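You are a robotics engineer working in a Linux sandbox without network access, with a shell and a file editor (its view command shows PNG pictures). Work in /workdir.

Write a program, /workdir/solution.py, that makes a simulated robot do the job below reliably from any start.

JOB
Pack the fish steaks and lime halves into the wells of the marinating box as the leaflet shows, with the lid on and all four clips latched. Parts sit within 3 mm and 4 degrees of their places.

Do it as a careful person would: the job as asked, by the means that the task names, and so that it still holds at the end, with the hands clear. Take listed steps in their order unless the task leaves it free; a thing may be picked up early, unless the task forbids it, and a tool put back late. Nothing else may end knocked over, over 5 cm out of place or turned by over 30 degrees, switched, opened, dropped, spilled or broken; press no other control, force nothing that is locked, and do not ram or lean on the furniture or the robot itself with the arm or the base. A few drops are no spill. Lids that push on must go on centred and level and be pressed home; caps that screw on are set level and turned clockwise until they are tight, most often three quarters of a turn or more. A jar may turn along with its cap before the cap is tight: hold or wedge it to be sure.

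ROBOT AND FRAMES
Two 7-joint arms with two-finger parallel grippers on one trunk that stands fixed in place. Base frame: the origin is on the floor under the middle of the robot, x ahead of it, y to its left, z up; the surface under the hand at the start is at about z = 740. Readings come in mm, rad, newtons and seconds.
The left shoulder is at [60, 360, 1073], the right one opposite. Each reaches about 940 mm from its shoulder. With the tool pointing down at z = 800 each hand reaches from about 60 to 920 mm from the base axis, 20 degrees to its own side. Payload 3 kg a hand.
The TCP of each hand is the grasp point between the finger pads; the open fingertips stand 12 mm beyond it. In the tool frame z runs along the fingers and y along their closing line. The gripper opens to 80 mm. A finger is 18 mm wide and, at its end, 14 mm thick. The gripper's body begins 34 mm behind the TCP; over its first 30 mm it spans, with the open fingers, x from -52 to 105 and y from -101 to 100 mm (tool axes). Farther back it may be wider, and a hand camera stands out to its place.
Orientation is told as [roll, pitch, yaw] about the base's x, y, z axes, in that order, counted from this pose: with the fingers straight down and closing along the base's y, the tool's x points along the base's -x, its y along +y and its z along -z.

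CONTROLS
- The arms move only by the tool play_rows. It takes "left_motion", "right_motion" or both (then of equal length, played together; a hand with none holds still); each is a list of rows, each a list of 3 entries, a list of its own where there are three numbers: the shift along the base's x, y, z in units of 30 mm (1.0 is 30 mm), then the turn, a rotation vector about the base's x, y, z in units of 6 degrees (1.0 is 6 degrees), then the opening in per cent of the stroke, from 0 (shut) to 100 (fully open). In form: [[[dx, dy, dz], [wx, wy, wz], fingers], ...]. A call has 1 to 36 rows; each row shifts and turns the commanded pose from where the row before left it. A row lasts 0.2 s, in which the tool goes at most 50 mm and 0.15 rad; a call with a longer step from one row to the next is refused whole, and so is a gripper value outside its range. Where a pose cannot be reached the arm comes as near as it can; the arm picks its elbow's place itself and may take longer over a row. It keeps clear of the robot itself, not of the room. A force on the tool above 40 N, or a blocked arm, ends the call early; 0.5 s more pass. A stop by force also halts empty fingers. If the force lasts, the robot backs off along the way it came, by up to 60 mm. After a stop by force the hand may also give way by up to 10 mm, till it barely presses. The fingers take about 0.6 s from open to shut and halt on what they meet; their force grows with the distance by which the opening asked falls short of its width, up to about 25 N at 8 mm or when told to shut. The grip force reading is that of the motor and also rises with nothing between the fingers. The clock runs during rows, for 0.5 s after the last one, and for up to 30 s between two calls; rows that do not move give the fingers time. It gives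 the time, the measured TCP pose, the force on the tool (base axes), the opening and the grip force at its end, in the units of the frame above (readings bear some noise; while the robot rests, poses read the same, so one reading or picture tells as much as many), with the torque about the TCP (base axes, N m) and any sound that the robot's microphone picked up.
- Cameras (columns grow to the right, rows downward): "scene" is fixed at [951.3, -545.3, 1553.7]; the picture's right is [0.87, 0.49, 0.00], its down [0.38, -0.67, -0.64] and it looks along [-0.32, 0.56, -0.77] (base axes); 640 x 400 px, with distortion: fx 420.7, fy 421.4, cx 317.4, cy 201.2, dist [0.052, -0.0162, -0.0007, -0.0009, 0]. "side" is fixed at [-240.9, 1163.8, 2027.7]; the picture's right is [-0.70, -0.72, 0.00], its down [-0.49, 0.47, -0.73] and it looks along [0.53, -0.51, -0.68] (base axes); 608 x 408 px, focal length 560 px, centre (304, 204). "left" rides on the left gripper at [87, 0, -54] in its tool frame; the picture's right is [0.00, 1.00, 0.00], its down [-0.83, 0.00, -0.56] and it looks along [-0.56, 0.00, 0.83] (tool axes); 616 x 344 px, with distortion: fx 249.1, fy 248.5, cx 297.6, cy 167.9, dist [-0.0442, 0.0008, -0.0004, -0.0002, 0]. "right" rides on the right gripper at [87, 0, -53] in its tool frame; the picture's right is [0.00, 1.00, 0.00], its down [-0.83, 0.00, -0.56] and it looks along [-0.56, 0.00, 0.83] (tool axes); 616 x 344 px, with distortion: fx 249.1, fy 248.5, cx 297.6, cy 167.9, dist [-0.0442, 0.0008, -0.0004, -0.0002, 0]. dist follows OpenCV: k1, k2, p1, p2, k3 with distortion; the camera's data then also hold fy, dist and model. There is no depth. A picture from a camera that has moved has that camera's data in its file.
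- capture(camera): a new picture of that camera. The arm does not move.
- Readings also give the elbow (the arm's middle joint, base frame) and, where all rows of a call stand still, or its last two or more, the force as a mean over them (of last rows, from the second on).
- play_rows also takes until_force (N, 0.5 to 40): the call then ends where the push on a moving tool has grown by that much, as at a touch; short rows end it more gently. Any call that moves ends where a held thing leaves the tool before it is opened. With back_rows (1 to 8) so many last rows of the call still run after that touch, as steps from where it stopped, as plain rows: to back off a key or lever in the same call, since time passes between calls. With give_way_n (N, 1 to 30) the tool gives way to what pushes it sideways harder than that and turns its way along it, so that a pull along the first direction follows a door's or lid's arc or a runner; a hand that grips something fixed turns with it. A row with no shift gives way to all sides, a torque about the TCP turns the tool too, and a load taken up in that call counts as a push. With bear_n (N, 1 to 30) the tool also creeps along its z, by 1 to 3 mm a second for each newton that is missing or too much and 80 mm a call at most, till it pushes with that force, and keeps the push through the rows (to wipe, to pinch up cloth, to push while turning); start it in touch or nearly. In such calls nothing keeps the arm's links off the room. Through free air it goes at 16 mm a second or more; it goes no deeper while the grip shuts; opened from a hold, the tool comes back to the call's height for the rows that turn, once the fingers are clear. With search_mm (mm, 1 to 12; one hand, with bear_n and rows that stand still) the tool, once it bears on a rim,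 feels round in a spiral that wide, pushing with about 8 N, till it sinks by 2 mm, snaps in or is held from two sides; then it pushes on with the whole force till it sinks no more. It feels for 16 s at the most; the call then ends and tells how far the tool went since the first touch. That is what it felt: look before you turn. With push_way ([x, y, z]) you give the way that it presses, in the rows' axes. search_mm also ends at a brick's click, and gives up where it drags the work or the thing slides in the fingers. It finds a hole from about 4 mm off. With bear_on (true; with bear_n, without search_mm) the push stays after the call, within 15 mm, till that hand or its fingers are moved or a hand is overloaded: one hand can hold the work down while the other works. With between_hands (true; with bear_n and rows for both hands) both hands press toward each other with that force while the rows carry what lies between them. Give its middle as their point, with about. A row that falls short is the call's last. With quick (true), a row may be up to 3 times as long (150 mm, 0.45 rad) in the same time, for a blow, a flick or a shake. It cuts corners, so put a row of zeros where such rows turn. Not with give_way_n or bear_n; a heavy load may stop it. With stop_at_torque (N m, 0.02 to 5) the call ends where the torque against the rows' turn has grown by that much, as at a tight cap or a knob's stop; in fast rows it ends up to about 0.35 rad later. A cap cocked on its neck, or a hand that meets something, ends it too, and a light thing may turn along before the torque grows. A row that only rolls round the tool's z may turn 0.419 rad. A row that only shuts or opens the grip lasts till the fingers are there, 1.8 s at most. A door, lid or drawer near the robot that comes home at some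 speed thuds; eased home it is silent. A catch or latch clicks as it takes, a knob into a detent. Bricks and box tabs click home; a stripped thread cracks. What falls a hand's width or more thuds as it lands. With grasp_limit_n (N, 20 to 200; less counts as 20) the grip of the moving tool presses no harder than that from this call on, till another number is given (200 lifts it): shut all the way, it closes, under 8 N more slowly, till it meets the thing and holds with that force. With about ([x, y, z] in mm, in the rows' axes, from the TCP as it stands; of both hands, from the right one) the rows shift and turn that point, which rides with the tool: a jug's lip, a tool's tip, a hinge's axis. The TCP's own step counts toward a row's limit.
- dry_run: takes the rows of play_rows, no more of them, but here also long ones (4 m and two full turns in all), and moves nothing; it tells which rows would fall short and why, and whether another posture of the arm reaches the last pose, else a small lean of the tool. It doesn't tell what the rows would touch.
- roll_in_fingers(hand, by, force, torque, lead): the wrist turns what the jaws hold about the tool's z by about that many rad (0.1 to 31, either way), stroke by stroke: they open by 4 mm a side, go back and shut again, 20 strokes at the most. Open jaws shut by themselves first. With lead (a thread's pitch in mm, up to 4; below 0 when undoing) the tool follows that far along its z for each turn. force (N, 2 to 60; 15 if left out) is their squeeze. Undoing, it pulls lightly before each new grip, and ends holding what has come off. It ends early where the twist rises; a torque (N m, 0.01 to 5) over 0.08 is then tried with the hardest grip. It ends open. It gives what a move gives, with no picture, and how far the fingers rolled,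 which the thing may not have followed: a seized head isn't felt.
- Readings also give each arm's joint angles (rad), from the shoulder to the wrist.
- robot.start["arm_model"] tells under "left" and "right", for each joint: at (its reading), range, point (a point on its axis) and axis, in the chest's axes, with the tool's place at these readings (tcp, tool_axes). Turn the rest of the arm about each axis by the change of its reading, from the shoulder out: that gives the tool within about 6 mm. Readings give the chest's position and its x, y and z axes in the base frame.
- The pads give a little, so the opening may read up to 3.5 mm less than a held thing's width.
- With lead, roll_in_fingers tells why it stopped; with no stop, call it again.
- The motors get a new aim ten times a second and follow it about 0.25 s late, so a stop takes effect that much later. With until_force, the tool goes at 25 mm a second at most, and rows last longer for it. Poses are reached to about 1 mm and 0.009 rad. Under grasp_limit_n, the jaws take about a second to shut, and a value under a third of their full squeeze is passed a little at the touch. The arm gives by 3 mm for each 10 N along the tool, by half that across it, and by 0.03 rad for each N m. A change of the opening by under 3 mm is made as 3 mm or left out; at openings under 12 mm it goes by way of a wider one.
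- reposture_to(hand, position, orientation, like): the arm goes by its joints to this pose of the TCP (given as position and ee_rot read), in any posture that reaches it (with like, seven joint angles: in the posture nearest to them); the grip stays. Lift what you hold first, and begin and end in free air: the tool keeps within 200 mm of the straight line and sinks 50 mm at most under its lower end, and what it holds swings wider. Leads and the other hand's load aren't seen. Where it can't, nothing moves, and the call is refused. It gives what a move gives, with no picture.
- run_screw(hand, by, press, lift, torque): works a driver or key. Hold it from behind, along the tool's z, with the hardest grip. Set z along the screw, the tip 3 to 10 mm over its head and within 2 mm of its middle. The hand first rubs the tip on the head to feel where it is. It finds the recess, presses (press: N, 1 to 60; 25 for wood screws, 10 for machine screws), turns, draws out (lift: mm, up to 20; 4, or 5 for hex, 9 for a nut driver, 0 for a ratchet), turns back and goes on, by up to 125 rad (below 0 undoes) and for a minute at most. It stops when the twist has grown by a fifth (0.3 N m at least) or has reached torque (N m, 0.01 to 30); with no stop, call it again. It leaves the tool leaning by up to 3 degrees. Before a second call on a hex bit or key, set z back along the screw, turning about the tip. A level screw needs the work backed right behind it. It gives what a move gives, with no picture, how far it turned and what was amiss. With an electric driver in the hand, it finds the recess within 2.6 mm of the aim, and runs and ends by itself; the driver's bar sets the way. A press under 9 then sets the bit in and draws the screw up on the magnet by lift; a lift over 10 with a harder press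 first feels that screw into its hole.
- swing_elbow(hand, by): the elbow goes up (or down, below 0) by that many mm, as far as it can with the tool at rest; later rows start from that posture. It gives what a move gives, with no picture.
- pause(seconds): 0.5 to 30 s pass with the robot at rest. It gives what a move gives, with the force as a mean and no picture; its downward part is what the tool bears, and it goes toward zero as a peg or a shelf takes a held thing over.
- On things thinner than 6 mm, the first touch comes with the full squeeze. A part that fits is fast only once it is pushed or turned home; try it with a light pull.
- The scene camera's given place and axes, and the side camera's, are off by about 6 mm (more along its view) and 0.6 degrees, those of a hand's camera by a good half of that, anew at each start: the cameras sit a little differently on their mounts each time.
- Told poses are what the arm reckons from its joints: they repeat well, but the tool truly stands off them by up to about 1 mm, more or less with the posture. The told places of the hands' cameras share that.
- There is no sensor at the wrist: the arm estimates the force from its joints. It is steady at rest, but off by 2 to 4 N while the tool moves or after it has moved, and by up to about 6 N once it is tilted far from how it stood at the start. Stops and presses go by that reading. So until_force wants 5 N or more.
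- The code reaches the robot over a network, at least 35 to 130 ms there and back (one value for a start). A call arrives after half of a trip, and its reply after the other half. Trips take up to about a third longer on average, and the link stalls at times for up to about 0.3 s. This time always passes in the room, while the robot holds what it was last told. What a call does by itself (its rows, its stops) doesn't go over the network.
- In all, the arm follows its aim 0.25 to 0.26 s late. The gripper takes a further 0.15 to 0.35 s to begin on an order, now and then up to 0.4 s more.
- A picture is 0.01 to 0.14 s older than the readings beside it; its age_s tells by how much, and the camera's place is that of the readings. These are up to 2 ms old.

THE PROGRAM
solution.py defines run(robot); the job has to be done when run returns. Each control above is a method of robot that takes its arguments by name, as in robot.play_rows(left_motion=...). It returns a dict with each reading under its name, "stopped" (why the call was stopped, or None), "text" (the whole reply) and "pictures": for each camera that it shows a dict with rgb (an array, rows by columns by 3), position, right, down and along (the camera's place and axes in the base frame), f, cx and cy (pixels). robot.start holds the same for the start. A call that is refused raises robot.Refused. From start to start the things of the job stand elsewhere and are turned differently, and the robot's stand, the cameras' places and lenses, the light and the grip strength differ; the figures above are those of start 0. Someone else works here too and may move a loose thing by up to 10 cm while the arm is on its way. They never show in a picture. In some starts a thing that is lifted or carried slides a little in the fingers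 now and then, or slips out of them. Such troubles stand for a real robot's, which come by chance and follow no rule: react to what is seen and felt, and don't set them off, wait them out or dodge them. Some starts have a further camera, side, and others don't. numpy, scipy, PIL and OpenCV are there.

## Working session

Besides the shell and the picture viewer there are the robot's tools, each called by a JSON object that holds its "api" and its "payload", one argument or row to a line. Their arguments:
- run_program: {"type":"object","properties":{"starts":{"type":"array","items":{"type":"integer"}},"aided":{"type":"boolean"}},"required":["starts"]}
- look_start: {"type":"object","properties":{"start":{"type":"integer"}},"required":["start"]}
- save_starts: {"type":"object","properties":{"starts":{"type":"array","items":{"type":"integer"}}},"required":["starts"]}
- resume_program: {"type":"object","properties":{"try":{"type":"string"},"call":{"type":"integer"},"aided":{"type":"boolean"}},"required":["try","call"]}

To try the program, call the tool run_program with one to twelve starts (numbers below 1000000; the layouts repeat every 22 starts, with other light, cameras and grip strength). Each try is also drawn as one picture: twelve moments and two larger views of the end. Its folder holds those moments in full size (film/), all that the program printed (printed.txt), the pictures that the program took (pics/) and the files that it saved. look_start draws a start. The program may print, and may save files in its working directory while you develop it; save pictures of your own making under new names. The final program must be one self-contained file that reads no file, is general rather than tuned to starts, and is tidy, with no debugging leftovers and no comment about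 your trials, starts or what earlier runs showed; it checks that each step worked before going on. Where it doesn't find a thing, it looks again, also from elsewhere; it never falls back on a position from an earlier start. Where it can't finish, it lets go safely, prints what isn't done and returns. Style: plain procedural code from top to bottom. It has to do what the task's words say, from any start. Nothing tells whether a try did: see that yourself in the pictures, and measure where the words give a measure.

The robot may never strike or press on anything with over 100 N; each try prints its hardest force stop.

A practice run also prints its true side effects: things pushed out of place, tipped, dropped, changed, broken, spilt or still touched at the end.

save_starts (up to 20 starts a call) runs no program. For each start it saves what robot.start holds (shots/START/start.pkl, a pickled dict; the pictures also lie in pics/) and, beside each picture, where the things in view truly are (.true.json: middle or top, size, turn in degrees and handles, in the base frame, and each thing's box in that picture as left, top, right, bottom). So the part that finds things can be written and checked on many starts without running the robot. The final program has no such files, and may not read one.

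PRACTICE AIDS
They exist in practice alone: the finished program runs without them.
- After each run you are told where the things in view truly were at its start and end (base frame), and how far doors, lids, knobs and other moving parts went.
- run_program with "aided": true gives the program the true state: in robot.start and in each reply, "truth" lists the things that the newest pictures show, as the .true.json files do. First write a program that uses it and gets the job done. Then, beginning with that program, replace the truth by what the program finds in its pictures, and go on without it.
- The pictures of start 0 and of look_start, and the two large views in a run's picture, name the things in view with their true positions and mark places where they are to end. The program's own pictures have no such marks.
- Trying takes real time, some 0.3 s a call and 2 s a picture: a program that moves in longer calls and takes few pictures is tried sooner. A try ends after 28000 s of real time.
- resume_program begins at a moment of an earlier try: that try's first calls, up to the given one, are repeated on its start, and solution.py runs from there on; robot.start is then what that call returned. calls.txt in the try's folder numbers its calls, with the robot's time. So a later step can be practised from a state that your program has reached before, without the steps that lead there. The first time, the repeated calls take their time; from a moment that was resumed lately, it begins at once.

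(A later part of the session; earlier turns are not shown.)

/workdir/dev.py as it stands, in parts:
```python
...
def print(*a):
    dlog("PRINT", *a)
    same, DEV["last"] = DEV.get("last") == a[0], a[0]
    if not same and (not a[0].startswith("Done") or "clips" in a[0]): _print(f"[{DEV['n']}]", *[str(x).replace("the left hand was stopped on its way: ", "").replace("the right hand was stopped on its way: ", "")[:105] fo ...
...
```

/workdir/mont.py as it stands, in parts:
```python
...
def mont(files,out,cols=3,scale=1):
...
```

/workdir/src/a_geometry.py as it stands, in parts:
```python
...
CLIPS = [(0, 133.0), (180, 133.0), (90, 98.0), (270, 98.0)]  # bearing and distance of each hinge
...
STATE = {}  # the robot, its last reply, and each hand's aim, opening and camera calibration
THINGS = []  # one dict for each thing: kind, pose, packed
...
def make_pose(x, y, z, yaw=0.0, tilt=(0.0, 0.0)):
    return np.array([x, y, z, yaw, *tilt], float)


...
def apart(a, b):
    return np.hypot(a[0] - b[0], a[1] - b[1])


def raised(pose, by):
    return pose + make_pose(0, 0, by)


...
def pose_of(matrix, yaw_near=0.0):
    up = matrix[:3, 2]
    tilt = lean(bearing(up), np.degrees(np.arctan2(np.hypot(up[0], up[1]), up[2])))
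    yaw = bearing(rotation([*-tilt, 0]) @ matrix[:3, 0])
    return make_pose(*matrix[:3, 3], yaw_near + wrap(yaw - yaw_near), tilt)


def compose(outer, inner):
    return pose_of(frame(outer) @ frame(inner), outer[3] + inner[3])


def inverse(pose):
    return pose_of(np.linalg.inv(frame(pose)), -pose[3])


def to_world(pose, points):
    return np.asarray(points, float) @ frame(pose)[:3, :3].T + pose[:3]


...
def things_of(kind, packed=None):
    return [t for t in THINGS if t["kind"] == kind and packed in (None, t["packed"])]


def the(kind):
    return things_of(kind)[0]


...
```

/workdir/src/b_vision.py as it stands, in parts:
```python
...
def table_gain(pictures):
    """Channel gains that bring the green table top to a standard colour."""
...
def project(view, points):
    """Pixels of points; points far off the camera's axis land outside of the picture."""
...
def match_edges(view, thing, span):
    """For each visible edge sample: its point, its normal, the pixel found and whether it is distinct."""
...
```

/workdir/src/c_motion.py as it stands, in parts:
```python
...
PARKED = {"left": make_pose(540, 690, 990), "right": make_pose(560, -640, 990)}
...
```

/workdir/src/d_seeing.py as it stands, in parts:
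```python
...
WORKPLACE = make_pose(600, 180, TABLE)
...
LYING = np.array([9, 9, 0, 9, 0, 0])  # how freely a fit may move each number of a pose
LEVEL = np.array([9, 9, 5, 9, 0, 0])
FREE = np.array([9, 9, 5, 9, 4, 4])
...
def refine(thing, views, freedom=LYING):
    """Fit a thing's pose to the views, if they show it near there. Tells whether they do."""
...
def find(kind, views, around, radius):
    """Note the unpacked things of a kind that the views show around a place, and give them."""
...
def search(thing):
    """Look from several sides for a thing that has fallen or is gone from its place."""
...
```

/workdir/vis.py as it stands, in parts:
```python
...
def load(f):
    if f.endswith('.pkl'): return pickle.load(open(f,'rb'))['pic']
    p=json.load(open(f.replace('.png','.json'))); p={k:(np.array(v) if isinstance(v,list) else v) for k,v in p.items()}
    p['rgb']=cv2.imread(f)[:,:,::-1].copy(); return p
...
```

View /workdir/runs/038_start46/film.png

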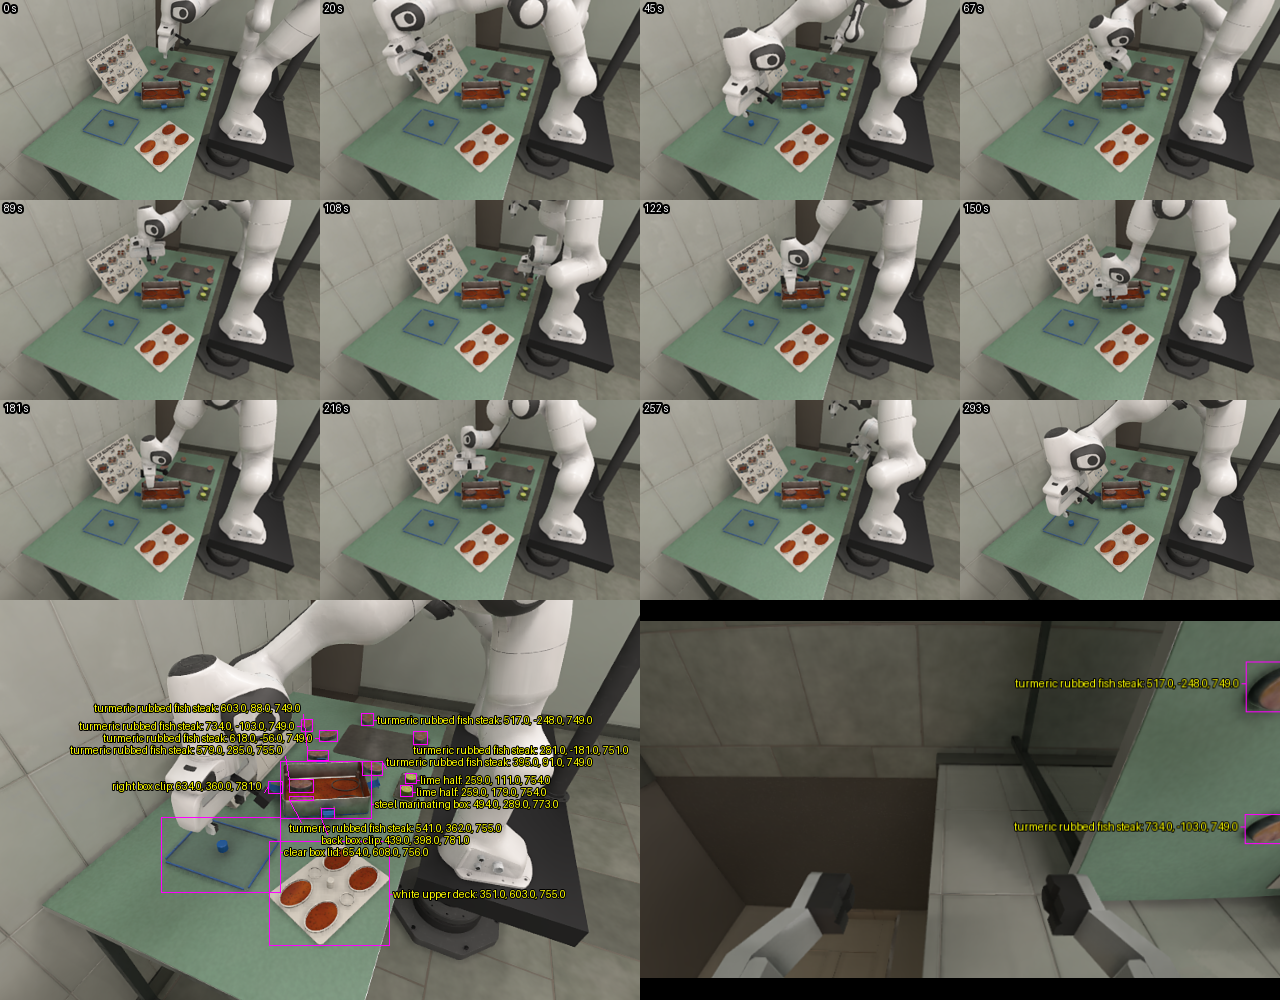

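```bash
cd /workdir && cat > solution.py <<'E'
import numpy as np
def run(robot):
    s = robot.start
    for k in ("left_position","left_ee_rot","left_joint angles","left_elbow","right_position","right_elbow","right_joint angles"): print(k, s[k])
E
sed -n 92,110p runs/038_start46/calls.txt; python3 - <<'E'
import json,glob
for f in sorted(glob.glob('/workdir/runs/038_start46/pics/*left.json'))[10:24]:
    d=json.load(open(f)); print(f[-14:], d.get('position'), d.get('along'))
E
```

```text
92 197.2 s play_rows
93 197.3 s capture
94 201.8 s play_rows
95 203.6 s play_rows
96 208.0 s play_rows
97 210.8 s play_rows
98 213.2 s play_rows
99 216.2 s play_rows
100 216.3 s capture
101 220.3 s play_rows
102 221.5 s play_rows
103 225.6 s play_rows
104 225.7 s capture
105 229.6 s play_rows
106 230.8 s play_rows
107 234.7 s play_rows
108 234.8 s capture
109 238.7 s play_rows
110 239.9 s play_rows
/052_left.json [494.9, 288.4, 929.6] [-0.159, 0.0013, -0.9873]
/054_left.json [493.8, 289.2, 1019.7] [-0.042, -0.1464, -0.9883]
/057_left.json [255.7, -6.9, 935.9] [-0.0428, -0.1463, -0.9883]
/060_left.json [244.2, 81.7, 840.9] [0.0341, -0.5557, -0.8308]
/067_left.json [244.3, 84.0, 814.6] [0.0366, -0.5609, -0.8271]
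/071_left.json [465.9, 314.1, 896.4] [0.4476, 0.3657, -0.8161]
/074_left.json [467.8, 312.2, 829.7] [0.4442, 0.3697, -0.816]
/083_left.json [540.2, 360.8, 933.3] [0.1553, -0.0048, -0.9879]
/092_left.json [539.9, 361.2, 933.4] [0.071, -0.1359, -0.9882]
/094_left.json [369.1, -97.8, 934.4] [0.0702, -0.1358, -0.9882]
/096_left.json [339.8, -16.3, 838.3] [0.1793, -0.5314, -0.8279]
/103_left.json [341.4, -15.6, 814.7] [0.1762, -0.5334, -0.8274]
/107_left.json [497.9, 253.9, 896.2] [0.5481, 0.1681, -0.8194]
/111_left.json [498.6, 253.7, 831.2] [0.547, 0.1686, -0.8201]
```

{"api": "resume_program", "payload": {
  "try": "038_start46",
  "call": 105
}}

```text
start 46: the program ran to its end; ended at 230 s after 0 calls; force stops 0; side effects: none; picture: runs/039_start46/film.png
truly, at the start (base frame, mm): steel marinating box middle [494.0, 289.0, 773.0], turned 27.0 degrees; white upper deck middle [351.0, 603.0, 755.0], turned -112.0 degrees; clear box lid middle [654.0, 608.0, 756.0], turned 1.0 degrees; turmeric rubbed fish steak middle [249.0, -4.0, 751.0], turned 93.0 degrees; turmeric rubbed fish steak middle [281.0, -181.0, 751.0], turned 89.0 degrees; turmeric rubbed fish steak middle [368.0, -99.0, 751.0], turned 107.0 degrees; turmeric rubbed fish steak middle [517.0, -248.0, 749.0], turned -73.0 degrees; turmeric rubbed fish steak middle [618.0, -56.0, 749.0], turned 52.0 degrees; turmeric rubbed fish steak middle [603.0, 88.0, 749.0], turned 23.0 degrees; turmeric rubbed fish steak middle [734.0, -103.0, 749.0], turned -71.0 degrees; turmeric rubbed fish steak middle [395.0, 91.0, 749.0], turned 166.0 degrees; lime half middle [259.0, 179.0, 754.0], turned -90.0 degrees; lime half middle [259.0, 111.0, 754.0], turned -90.0 degrees; front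 box clip middle [549.0, 180.0, 781.0], turned to 70.0 degrees (shut 0.0, open 70.0); left box clip middle [354.0, 218.0, 781.0], turned to 70.0 degrees (shut 0.0, open 70.0); back box clip middle [439.0, 398.0, 781.0], turned to 70.0 degrees (shut 0.0, open 70.0)
truly, at the end (base frame, mm): steel marinating box middle [494.0, 289.0, 773.0], turned 27.0 degrees; white upper deck middle [351.0, 603.0, 755.0], turned -112.0 degrees; clear box lid middle [654.0, 608.0, 756.0], turned 1.0 degrees; turmeric rubbed fish steak middle [541.0, 362.0, 755.0], turned -153.0 degrees; turmeric rubbed fish steak middle [281.0, -181.0, 751.0], turned 89.0 degrees; turmeric rubbed fish steak middle [579.0, 285.0, 755.0], turned -154.0 degrees; turmeric rubbed fish steak middle [517.0, -248.0, 749.0], turned -73.0 degrees; turmeric rubbed fish steak middle [618.0, -56.0, 749.0], turned 52.0 degrees; turmeric rubbed fish steak middle [603.0, 88.0, 749.0], turned 23.0 degrees; turmeric rubbed fish steak middle [734.0, -103.0, 749.0], turned -71.0 degrees; turmeric rubbed fish steak middle [395.0, 91.0, 749.0], turned 166.0 degrees; lime half middle [259.0, 179.0, 754.0], turned -90.0 degrees; lime half middle [259.0, 111.0, 754.0], turned -90.0 degrees; steel fish board middle [404.0, -82.0, 741.0], turned -89.0 degrees; small steel dish middle [259.0, 145.0, 744.0], turned -90.0 degrees; left box clip middle [354.0, 218.0, 781.0], turned to 70.0 degrees (shut 0.0, open 70.0)
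truly, parts that move: front box clip turns from 0 (shut) to 70 (open) degrees: 70 at the start, 70 to 70 on the way, 70 at the end; left box clip turns from 0 (shut) to 70 (open) degrees: 70 at the start, 70 to 70 on the way, 70 at the end; back box clip turns from 0 (shut) to 70 (open) degrees: 70 at the start, 70 to 70 on the way, 70 at the end; right box clip turns from 0 (shut) to 70 (open) degrees: 70 at the start, 70 to 70 on the way, 70 at the end
left_position [260.2, -146.2, 860.9]
left_ee_rot [0.007, 0.415, -2.644]
left_joint angles [0.73, 0.442, 0.576, 2.129, -0.85, 0.925, -0.749]
left_elbow [178.0, 195.1, 1329.1]
right_position [560.1, -638.3, 991.4]
right_elbow [304.0, -237.0, 1252.7]
right_joint angles [0.775, 0.962, -1.553, 2.002, 1.012, 1.314, -1.152]
```

```bash
cd /workdir && python3 - <<'E'
import pickle,glob,numpy as np
np.set_printoptions(precision=2,suppress=True,linewidth=200)
for f in sorted(glob.glob('runs/03*/log.pkl')):
    try: d=pickle.load(open(f,'rb'))
    except Exception as e: print(f,e); continue
    q=d.get('q')
    if not q: continue
    q=np.array(q); out=[]
    for h,o,sh,park in (("L",1,(60,360),(540,690)),("R",14,(60,-360),(560,-640))):
        p=q[:,o:o+3]; j=q[:,o+3:o+10]; e=q[:,o+10:o+13]
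        v=p[:,:2]-sh; v/=np.linalg.norm(v,axis=1,keepdims=True)
        off=v[:,0]*(e[:,1]-sh[1])-v[:,1]*(e[:,0]-sh[0])
        m=np.linalg.norm(p[:,:2]-park,axis=1)<15
        out.append(f"{h} off {off.min():.0f}..{off.max():.0f} minz {e[:,2].min():.0f} parked {sorted(set((off[m]/20).round().astype(int)*20))}".replace("np.int64",""))
    print(f[5:16],*out)
E
cat runs/038_start47/calls.txt | awk '{t=$2; if (t-p>25) print $1, $2, t-p; p=t}' | wc -l
```

```text
034_start24 L off -45..43 minz 1249 parked [(-20), (0)] R off -43..277 minz 1170 parked [(20), (220)]
034_start30 L off -49..57 minz 1082 parked [(-20)] R off -40..275 minz 1169 parked [(20), (220), (240)]
034_start31 L off -47..53 minz 1071 parked [(-20)] R off -9..234 minz 1184 parked [(20), (200)]
035_start31 L off -52..128 minz 1126 parked [(-20)] R off -9..241 minz 1106 parked [(20), (180), (200)]
035_start32 L off -64..89 minz 1081 parked [(-20), (0)] R off -26..109 minz 1039 parked [(20), (40), (60), (80)]
035_start35 L off -49..111 minz 1081 parked [(-20), (0), (20)] R off -17..236 minz 1134 parked [(0), (120), (140), (160), (180), (200)]
036_start26 L off -32..87 minz 1077 parked [(-20), (0)] R off -16..118 minz 1070 parked [(0), (60), (80), (100)]
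036_start31 L off -45..121 minz 1084 parked [(-20), (0)] R off -9..248 minz 1051 parked [(20), (100), (120), (140), (160), (180), (200)]
036_start34 L off -92..78 minz 1038 parked [(-20)] R off -4..197 minz 1018 parked [(20), (100), (180)]
036_start36 L off -50..74 minz 1086 parked [(-20), (0)] R off -201..14 minz 1030 parked [(-160), (-140), (-120), (-80), (-60), (-40), (20)]
037_start33 L off -40..103 minz 1126 parked [(-20)] R off -16..77 minz 1181 parked [(0), (60)]
037_start37 L off -43..91 minz 1134 parked [(-20), (0)] R off -194..14 minz 1287 parked [(-40), (20)]
037_start44 L off -72..166 minz 1034 parked [(-20), (0), (40)] R off -12..199 minz 1070 parked [(20), (120), (140), (160), (180)]
0
```

View /workdir/runs/038_start47/film.png

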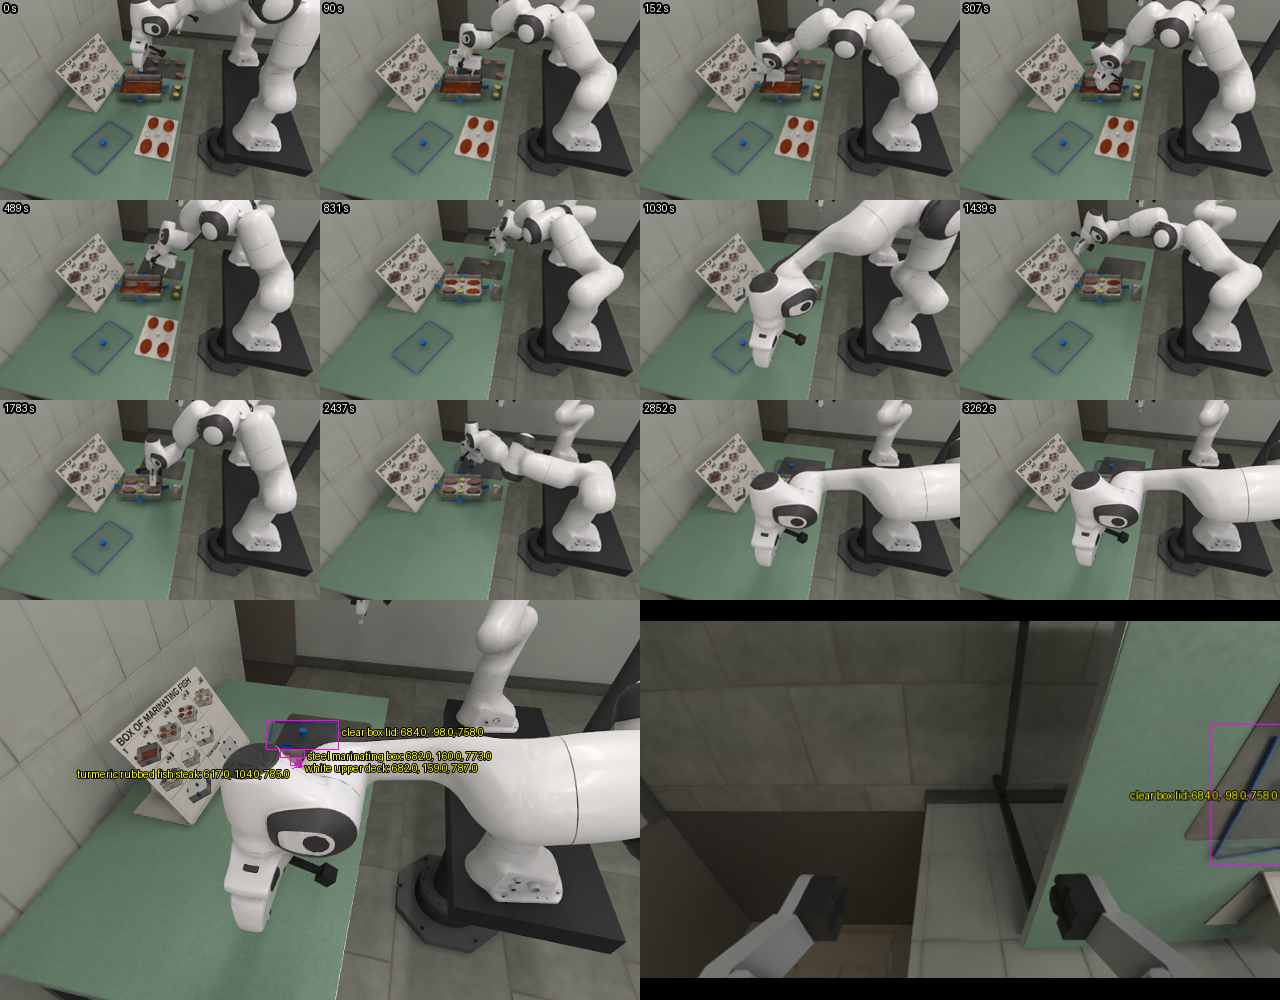

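```bash
cd /workdir && cat mont.py; cat runs/038_start47/pics/000_left.json; python3 - <<'E'
import json,glob
L=sorted(glob.glob('/workdir/runs/038_start47/pics/*t.json'),key=lambda f:int(f.split('/')[-1].split('_')[0]))
print(len(L))
print(" ".join(f"{f.split('/')[-1][:-5].replace('_left','L').replace('_right','R')}:{','.join(str(int(x)) for x in json.load(open(f))['position'])}" for f in L[80:330]))
E
```

```text
import sys,cv2,numpy as np
def mont(files,out,cols=3,scale=1):
    ims=[cv2.imread(f) if isinstance(f,str) else f for f in files]
    ims=[cv2.resize(i,None,fx=scale,fy=scale,interpolation=cv2.INTER_CUBIC) for i in ims]
    h=max(i.shape[0] for i in ims);w=max(i.shape[1] for i in ims)
    rows=(len(ims)+cols-1)//cols
    M=np.zeros((rows*h,cols*w,3),np.uint8)
    for k,i in enumerate(ims):
        if i.ndim==2: i=cv2.cvtColor(i,cv2.COLOR_GRAY2BGR)
        M[k//cols*h:k//cols*h+i.shape[0],k%cols*w:k%cols*w+i.shape[1]]=i
        if isinstance(files[k],str): cv2.putText(M,files[k][-34:],(k%cols*w+3,k//cols*h+12),0,0.4,(0,255,255),1)
    cv2.imwrite(out,M)
if __name__=='__main__':
    mont(sys.argv[4:],sys.argv[1],int(sys.argv[2]),float(sys.argv[3]))
{"position": [539.0, 256.3, 1078.4], "right": [0.0026, 1.0, -0.0002], "down": [0.8268, -0.0021, 0.5624], "along": [0.5624, -0.0016, -0.8268], "f": 249.1, "cx": 297.6, "cy": 167.9, "fy": 248.5, "dist": [-0.0442, 0.0008, -0.0004, -0.0002, 0], "model": "radial", "age_s": 0.024}470
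329L:760,198,896 333L:760,196,886 337L:760,196,874 344L:681,159,1001 346L:681,159,1001 348L:680,159,1019 350L:459,162,938 353L:385,205,843 359L:385,205,818 362L:653,298,897 364L:653,299,859 371L:669,214,931 373L:462,95,935 376L:505,170,840 381L:505,170,816 384L:675,191,897 387L:675,191,858 396L:692,104,932 398L:671,212,932 400L:690,105,932 403L:681,159,1017 406R:670,-186,935 408R:707,-265,839 414R:708,-264,812 424L:639,-140,933 426L:603,-61,839 431L:602,-60,816 434L:660,192,897 436L:662,192,861 444L:742,216,930 447R:714,-303,934 449R:628,-298,839 454R:628,-300,810 463L:596,-176,930 465L:683,-186,837 471L:686,-188,816 474L:674,121,897 477L:675,121,861 485L:761,132,933 489R:807,-15,933 491R:771,-105,806 494L:902,-13,1008 496L:811,76,1009 498L:721,-12,1008 500L:812,-102,1008 504R:859,-116,932 506R:766,-135,803 508R:954,-116,1007 510R:864,-25,1007 512R:774,-116,1007 514R:864,-206,1007 519R:768,-135,776 528L:698,-56,933 530L:764,0,838 535L:766,-2,815 538L:687,197,896 542L:687,198,860 549L:601,188,930 553R:815,-19,934 555R:773,-105,806 558L:901,-12,1007 560L:812,77,1007 562L:722,-12,1006 564L:811,-102,1007 567R:814,-15,933 570R:773,-105,809 573L:900,-10,1006 575L:810,79,1007 577L:720,-10,1007 579L:809,-100,1007 582R:812,-16,932 584R:772,-107,807 588L:899,-11,1006 590L:809,79,1006 592L:720,-10,1007 594L:809,-100,1006 597R:811,-17,932 599R:771,-108,807 602L:899,-11,1006 604L:808,79,1006 606L:719,-10,1007 608L:808,-101,1007 612R:811,-18,931 614R:770,-109,806 617L:897,-11,1007 619L:807,80,1007 621L:717,-10,1007 623L:807,-99,1007 626R:811,-19,930 628R:770,-110,805 632L:896,-11,1007 634L:806,79,1007 636L:716,-10,1007 638L:806,-100,1007 641R:810,-20,928 643R:770,-111,805 646L:895,-8,1007 648L:805,81,1007 650L:715,-8,1007 652L:805,-98,1007 656R:809,-20,928 658R:768,-112,804 663L:673,164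,1016 665L:895,-10,1006 667L:805,80,1006 669L:715,-9,1006 671L:806,-99,1006 674R:810,-21,928 676R:769,-113,802 680L:894,-10,1006 682L:804,80,1007 684L:714,-9,1006 686L:805,-99,1006 689R:811,-22,927 691R:770,-115,802 694L:893,-10,1006 696L:804,80,1006 698L:713,-9,1006 700L:804,-99,1007 704R:809,-24,926 706R:769,-115,801 709L:892,-10,1006 711L:803,80,1007 713L:712,-9,1006 715L:801,-99,1007 718R:808,-24,925 720R:767,-116,801 723L:891,-7,1006 725L:802,82,1006 727L:712,-7,1006 729L:801,-97,1007 733R:810,-25,924 735R:768,-117,800 741L:902,-14,1009 743L:811,76,1009 745L:721,-13,1009 747L:811,-103,1009 750R:808,-25,923 752R:767,-117,800 755L:900,-11,1009 758L:809,78,1009 760L:720,-11,1009 762L:810,-100,1009 765R:807,-26,924 767R:767,-118,799 774R:771,-105,780 783L:716,-36,933 785L:654,22,839 791L:657,19,815 794L:701,127,896 797L:702,126,859 806L:617,104,931 808L:744,216,931 810L:760,131,931 812L:601,188,931 814L:617,103,931 816L:680,160,1016 818L:755,576,996 820L:720,658,841 827L:729,230,897 831L:733,232,891 835L:730,232,886 843L:731,232,896 847L:729,233,889 851L:728,233,881 856L:727,231,895 859L:726,233,888 864L:727,233,883 869L:731,232,896 872L:731,233,887 880L:680,159,1018 882L:679,-99,999 884L:711,-16,845 887R:772,-98,1078 889R:682,-7,1078 891R:592,-98,1078 893R:682,-188,1078 896L:679,159,1019 898L:682,-98,999 900L:730,-27,845 903R:773,-98,1077 906R:683,-9,1078 908R:593,-99,1077 910R:683,-188,1078 913L:680,158,1019 915L:681,-99,999 917L:730,-28,845 920R:772,-99,1078 922R:682,-9,1078 924R:593,-98,1078 926R:683,-188,1078 929L:679,157,1019 931L:681,-99,999 933L:730,-29,845 936R:773,-98,1078 938R:682,-8,1078 940R:593,-99,1078 942R:683,-189,1078 946L:679,156,1018 948L:680,-100,999 950L:729,-29,845 953R:772,-99,1078 955R:682,-9,1078 957R:592,-99,1078 959R:682,-189,1078 962L:678,155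,1019 964L:680,-101,999 966L:729,-31,845 969R:772,-100,1078 971R:681,-10,1078 973R:592,-100,1078 975R:681,-190,1078 978L:679,154,1018 980L:680,-102,999 982L:727,-32,845 985R:771,-100,1077 987R:681,-10,1078 990R:591,-100,1078 992R:681,-190,1078 995L:678,153,1019 997L:679,-102,999 999L:728,-32,845 1004R:771,-99,1078 1006R:681,-9,1078 1008R:591,-99,1078 1010R:681,-189,1078 1013L:677,152,1019 1015L:679,-103,999 1017L:727,-33,845 1020R:770,-99,1078 1022R:680,-10,1078 1024R:591,-99,1078 1026R:680,-189,1078 1029L:678,153,1019 1031L:679,-103,999 1033L:727,-33,846 1037R:769,-99,1078 1039R:680,-8,1078 1041R:589,-98,1078 1043R:679,-189,1078 1046L:677,151,1019 1048L:679,-104,1000 1050L:727,-33,846 1053R:769,-99,1078 1055R:679,-9,1078 1057R:589,-98,1078 1059R:679,-189,1078 1062L:677,151,1019 1064L:678,-105,1000 1066L:726,-34,847
```

```bash
cd /workdir && P=runs/038_start47/pics; python3 mont.py tmp/m.png 3 0.85 $P/489_right.png $P/491_right.png $P/506_right.png $P/820_left.png $P/827_left.png $P/831_left.png $P/835_left.png $P/851_left.png $P/864_left.png $P/872_left.png $P/882_left.png $P/884_left.png
```

```text
(no output)
```

View /workdir/tmp/m.png

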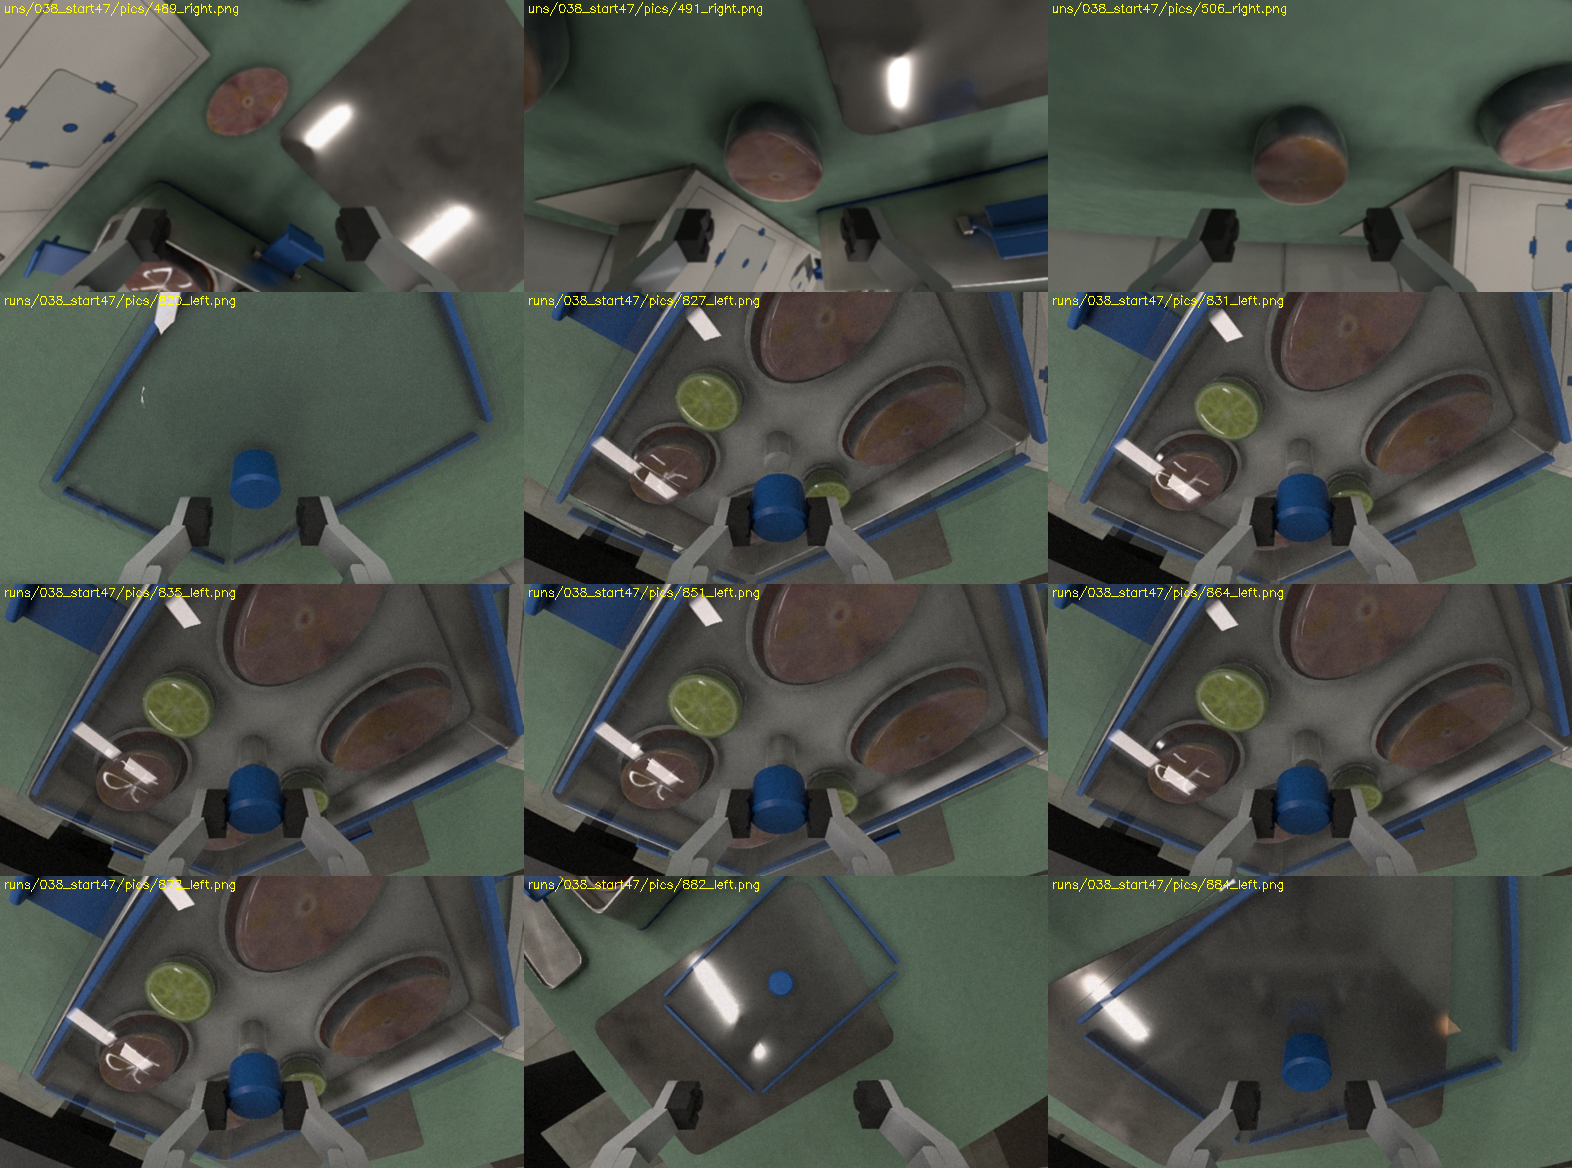

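```bash
cd /workdir && cat > rp.py <<'E'
import glob, json, numpy as np
from PIL import Image
np.set_printoptions(precision=1, suppress=True, linewidth=200)
exec("".join(open(f).read() for f in sorted(glob.glob('/workdir/src/*.py'))))
CAMAX = np.array([[0,1,0],[0.8268,0,0.5624],[0.5624,0,-0.8268]])
def names(run):
    return sorted([f.split('/')[-1][:-5] for f in glob.glob(f'/workdir/runs/{run}/pics/*t.json') if '000_' != f.split('/')[-1][:4]], key=lambda s: int(s.split('_')[0]))
def V(run, n, opening=80):
    name = [s for s in names(run) if int(s.split('_')[0]) == n][0]
    d = {k: np.array(v) if isinstance(v, list) else v for k, v in json.load(open(f'/workdir/runs/{run}/pics/{name}.json')).items()}
    d['rgb'] = np.array(Image.open(f'/workdir/runs/{run}/pics/{name}.png').convert('RGB'))
    R = np.array([d['right'], d['down'], d['along']]).T @ CAMAX
    M = np.eye(4); M[:3, :3] = R; M[:3, 3] = d['position'] - R @ (-87, 0, 54)
    return dict(d, hand=name.split('_')[1], hand_pose=pose_of(M), opening=opening, n=n)
def boot(run):
    THINGS.clear()
    STATE.update(held=None, beyond=[], gain={}, mount={h: np.zeros(6) for h in PARKED}, clips=dict.fromkeys(CLIPS, 70), shoulder={'left': np.array([60, 360, 1073.]), 'right': np.array([60, -360, 1073.])})
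    ns = [int(s.split('_')[0]) for s in names(run)]
    vs = [V(run, n) for n in ns[:16]]
    for h in PARKED: STATE['gain'][h] = table_gain([v for v in vs[:6] if v['hand'] == h])
    for kind in ("leaflet", "box", "deck", "lid", "lime", "steak"): find(kind, vs[:6], WORKPLACE, 640)
    for kind, views in (('steak', vs[6:10]), ('box', vs[10:16])):
        things = find(kind, views, make_pose(*views[0]['position']), 150)
        print(kind, np.round(fit(things, views, LYING, (10, 8, 6, 4, 3, 2.5, 2.5), 1), 2).tolist(), STATE['mount'][views[0]['hand']].round(2).tolist())
_fit = fit
def fit(things, views, *a, **k):
    out = _fit(things, views, *a, **k)
    if VERB: print('   fit', [v['n'] for v in views], things[0]['kind'], things[0]['pose'], np.round(out[0], 2).tolist())
    return out
VERB = False
def overlay(view, thing, span=3, scale=2):
    im = cv2.resize(view['rgb'][..., ::-1].copy(), None, fx=scale, fy=scale, interpolation=cv2.INTER_CUBIC)
    pts, normals, found, distinct = match_edges(view, thing, span)
    px = project(view, to_world(thing['pose'], pts))
    for p, f, d in zip(px, found, distinct):
        cv2.circle(im, tuple(int(x) for x in (p + .5) * scale), 1, (0, 255, 0) if d and np.linalg.norm(p - f) < 1.2 else (0, 255, 255) if d else (0, 0, 255), -1)
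    return im
E
cat > t19.py <<'E'
exec(open('/workdir/rp.py').read())
from mont import mont
run='038_start47'; boot(run); print(STATE['gain']['left']*255, the('box')['pose']); VERB=True
ims=[]
lid=the('lid')
refine(lid,[V(run,818)]); v=V(run,820,44); refine(lid,[v]); refine(lid,[V(run,818),v],LEVEL); ims.append(overlay(v,lid))
grip=compose(inverse(raised(v['hand_pose'],-26)),lid['pose'])
for n in (827,831,835,843,847,851,856,859,864,869,872):
    v=V(run,n,27); lid['pose']=compose(v['hand_pose'],grip); ok=refine(lid,[v],FREE); grip=compose(inverse(v['hand_pose']),lid['pose']); print(n,ok,grip)
    if n in (827,835,872): ims.append(overlay(v,lid))
v=V(run,882); find('lid',[v],make_pose(680,-100,740),130); refine(lid,[v]); v=V(run,884,44); refine(lid,[v]);refine(lid,[v],LEVEL)
s=min(things_of('steak'),key=lambda t:apart(t['pose'],(813,-15)))
v=V(run,489); find('steak',[v],s['pose'],130); refine(s,[v]); v=V(run,491,66); refine(s,[v])
mont(ims,'tmp/m.png',2,0.8)
E
python3 t19.py
```

```text
steak [[1.0, 2.83], [1.0, 4.0], [0.99, 3.0]] [0.08, -0.41, 5.92, 0.38, -0.14, -0.05]
box [[0.88, 4.91]] [-2.01, -1.24, -6.81, 0.02, -0.59, -0.02]
[2.2 2.3 2.3] [681.2 160.3 740.   11.    0.    0. ]
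   fit [818] lid [755.1 579.6 740.   68.    0.    0. ] [0.9, 0.9]
   fit [820] lid [754.7 580.  740.   68.1   0.    0. ] [0.78, 0.69]
   fit [818, 820] lid [754.8 579.9 740.2  68.    0.    0. ] [0.86, 1.59]
   fit [827] lid [678.2 159.  818.   10.8  -0.1  -0.2] [0.46, 0.61]
827 True [  1.5  -2.5 -24.8 134.7   0.5  -0.4]
   fit [831] lid [680.6 160.5 813.   11.3  -0.2   0.1] [0.44, 0.61]
831 True [  2.2  -2.9 -24.8 135.2   0.6  -0.3]
   fit [835] lid [680.  160.9 806.6  10.8   0.1  -1.2] [0.47, 0.61]
835 True [  1.2  -2.5 -24.8 134.6   0.6   0.2]
   fit [843] lid [683.5 160.1 818.8  11.    0.7  -0.4] [0.48, 0.59]
843 True [ -0.    1.3 -24.2 134.6   0.6   0.9]
   fit [847] lid [680.8 160.2 812.6  10.9   0.1   0.3] [0.5, 0.6]
847 True [ -0.    1.4 -24.2 134.6   0.6   0.9]
   fit [851] lid [680.4 160.8 805.1  11.1   0.2  -0.2] [0.54, 0.6]
851 True [ -0.7  -0.  -24.  134.5   0.4   1.1]
   fit [856] lid [678.9 157.7 818.8  11.    0.7   0.1] [0.48, 0.6]
856 True [ -0.2   1.2 -23.9 134.3   0.1   1.5]
   fit [859] lid [678.3 159.7 812.7  11.   -0.5  -0.2] [0.5, 0.59]
859 True [ -0.8   0.1 -23.8 134.3   0.3   1.3]
   fit [864] lid [675.4 159.9 807.4  11.   -0.6   1. ] [0.46, 0.62]
864 True [  1.3  -2.6 -24.4 134.3  -0.1   0.2]
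   fit [869] lid [679.6 158.6 819.8  10.5   0.8  -0.4] [0.49, 0.62]
869 True [  1.4  -1.7 -23.7 134.2   0.2   1.9]
   fit [872] lid [682.3 159.7 812.6  10.7   0.5   0.7] [0.29, 0.61]
872 False [  1.4  -1.7 -23.7 134.2   0.2   1.9]
   fit [882] lid [682.8 -97.7 740.    9.9   0.    0. ] [0.57, 0.94]
   fit [884] lid [681.3 -97.6 740.   10.5   0.    0. ] [0.33, 0.72]
   fit [884] lid [684.1 -97.2 742.   10.5   0.    0. ] [0.81, 0.72]
   fit [489] steak [812.5 -14.6 741.   77.9   0.    0. ] [1.0, 1.0]
   fit [491] steak [811.6 -22.  741.   85.3   0.    0. ] [0.61, 1.0]
```

View /workdir/tmp/m.png

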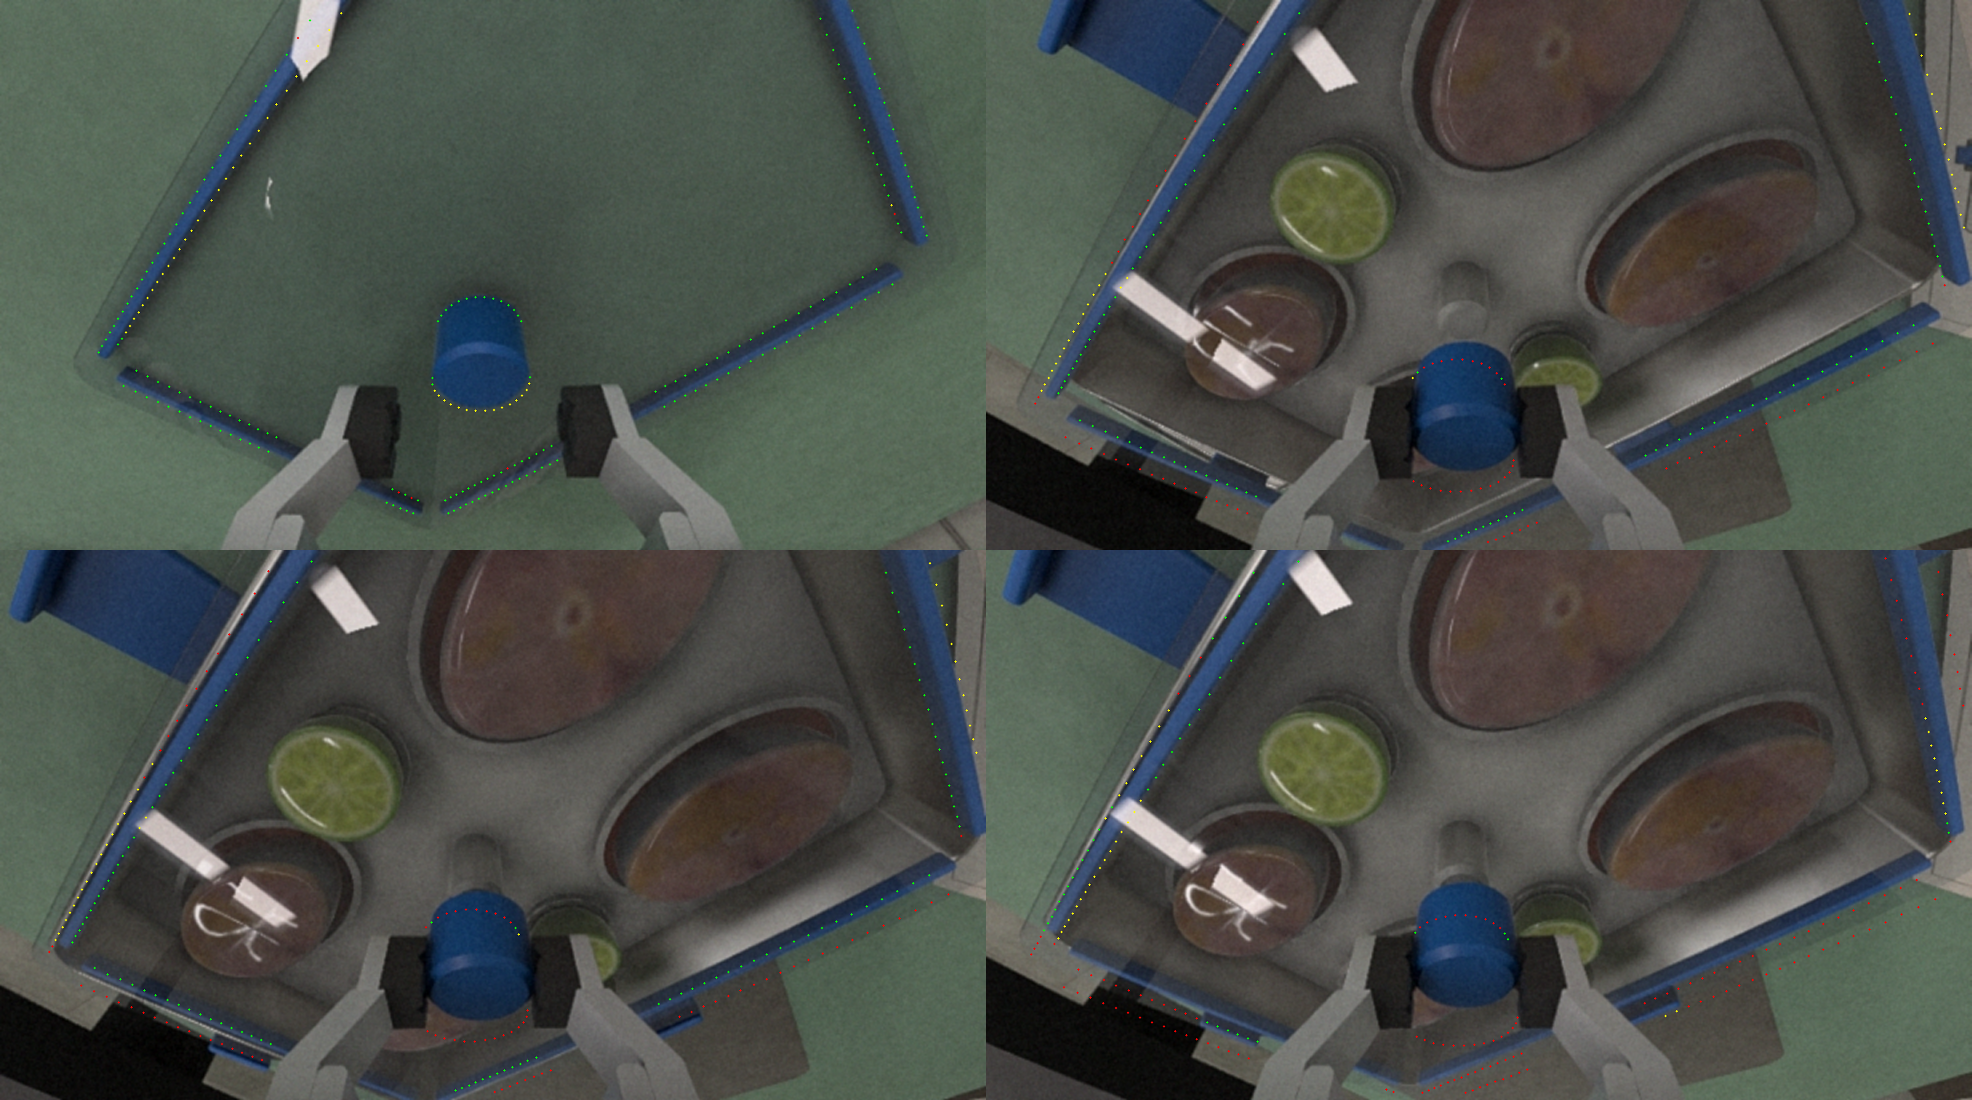

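```bash
cd /workdir && python3 - <<'E'
import glob,re,numpy as np,collections
np.set_printoptions(precision=2,suppress=True,linewidth=200)
S=collections.defaultdict(list); slides=[]
for f in sorted(glob.glob('runs/0[23]*/log.txt')):
    prev=None
    for l in open(f):
        m=re.match(r'\[\d+\] fit (\w+) (\w+) \[(.*?)\] ([\d.]+) ([\d.]+)',l)
        if m and f>'runs/030': S[m[1],m[2]].append(float(m[4]))
        m=re.search(r'^\[(\d+)\]    (\w+) (\w+).* op ([\d.]+) ([\d.]+).*inhand \[(.*?)\] yaw (-?\d+) tilt ([\d.]+)',l)
        if m and float(m[5])>3:
            cur=np.array([*map(float,m[6].split()),float(m[7]),float(m[8])])
            if prev is not None and int(m[1])-prev[0]<4 and m[2]=='move' and 2.5<abs(cur-prev[1])[:3].max()<20 and m[3]=='fly': slides.append((f[5:16],m[1],m[4],cur-prev[1]))
            prev=(int(m[1]),cur)
for k,v in sorted(S.items()): print(k,len(v),np.percentile(v,[0,5,25,50]))
for s in slides[-25:]: print(*s)
E
```

```text
('check_box', 'box') 165 [0.44 0.57 0.67 0.77]
('check_box', 'deck') 179 [0.56 0.64 0.8  0.86]
('check_box', 'lid') 114 [0.5  0.62 0.68 0.76]
('check_grip', 'deck') 30 [0.72 0.72 0.76 0.79]
('check_grip', 'lid') 27 [0.72 0.74 0.8  0.86]
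('check_grip', 'lime') 2 [0.62 0.62 0.64 0.66]
('confirm', 'deck') 14 [0.81 0.82 0.91 0.91]
('confirm', 'lid') 18 [0.67 0.77 0.84 0.86]
('confirm', 'lime') 27 [0.71 0.77 0.84 0.96]
('confirm', 'steak') 118 [0.97 1.   1.   1.  ]
('inspect', 'deck') 20 [0.86 0.86 0.87 0.92]
('inspect', 'lid') 18 [0.73 0.75 0.79 0.81]
('inspect', 'lime') 30 [0.95 0.96 0.97 0.97]
('inspect', 'steak') 155 [0.5  0.7  0.8  0.84]
('line_up', 'deck') 28 [0.63 0.69 0.79 0.84]
('line_up', 'lid') 33 [0.   0.69 0.75 0.79]
('line_up', 'lime') 42 [0.44 0.51 0.78 0.85]
('line_up', 'steak') 227 [0.08 0.75 0.9  0.99]
('search', 'deck') 2 [0.73 0.74 0.78 0.82]
('search', 'lid') 3 [0.92 0.93 0.95 0.97]
('search', 'lime') 8 [0.34 0.36 0.46 0.69]
('search', 'steak') 16 [0.87 0.89 0.93 0.97]
024_start38 382 46.2 [-1.1 -0.8 -6.  -1.   0. ]
024_start42 50 46.4 [ 0.4  0.7 -3.1  3.   6. ]
024_start42 124 46.2 [-0.7 -0.7 -4.   4.   8. ]
024_start42 432 27.5 [  0.2   0.1  -4.1 180.    0. ]
024_start43 220 34.2 [ 2.6 -0.3 -0.8  0.   0. ]
024_start43 267 46.7 [-0.7 -3.5  0.4  0.   5. ]
024_start43 313 46.5 [ 0.1 -3.4 -0.3  0.   5. ]
025_start25 70 46.3 [ 0.   0.5 -3.2  2.   7. ]
025_start28 483 46.4 [-0.7  0.7 -3.   2.   5. ]
025_start43 170 17.7 [0.4 2.6 0.1 0.  1. ]
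025_start43 278 46.7 [-1.  -3.  -0.8  0.   5. ]
025_start43 316 46.5 [-0.2 -2.6 -0.5 -1.   5. ]
029_start22 50 46.4 [ 1.   0.2 -4.3 -3.   6. ]
029_start23 99 46.1 [-0.3 -0.3 -4.1  6.   8. ]
029_start23 156 17.3 [ 0.5  0.5 -6.7 -3.   0. ]
029_start23 334 45.4 [ 1.4  0.5 -5.6 -1.   6. ]
037_start37 308 33.6 [0.1 0.8 2.8 1.  0. ]
```

```bash
cd /workdir && cat > solution.py <<'E'
import numpy as np
def show(s,h): print(s["t"], *[s[h+k] for k in ("_position","_joint angles","_elbow")], s["stopped"], [l[:160] for l in s["text"].split("\n") if "reach" in l or "short" in l or "elbow " in l])
def run(robot):
    show(robot.swing_elbow(hand="right", by=300), "right")
    show(robot.play_rows(left_motion=[[[-0.3,-0.7,0],[0,0,0],100]]*3), "left")
    show(robot.swing_elbow(hand="right", by=300), "right")
    show(robot.play_rows(right_motion=[[[0,0,0],[0,0,0],100]]*3), "right")
    show(robot.swing_elbow(hand="left", by=300), "left")
E
```

```text
(no output)
```

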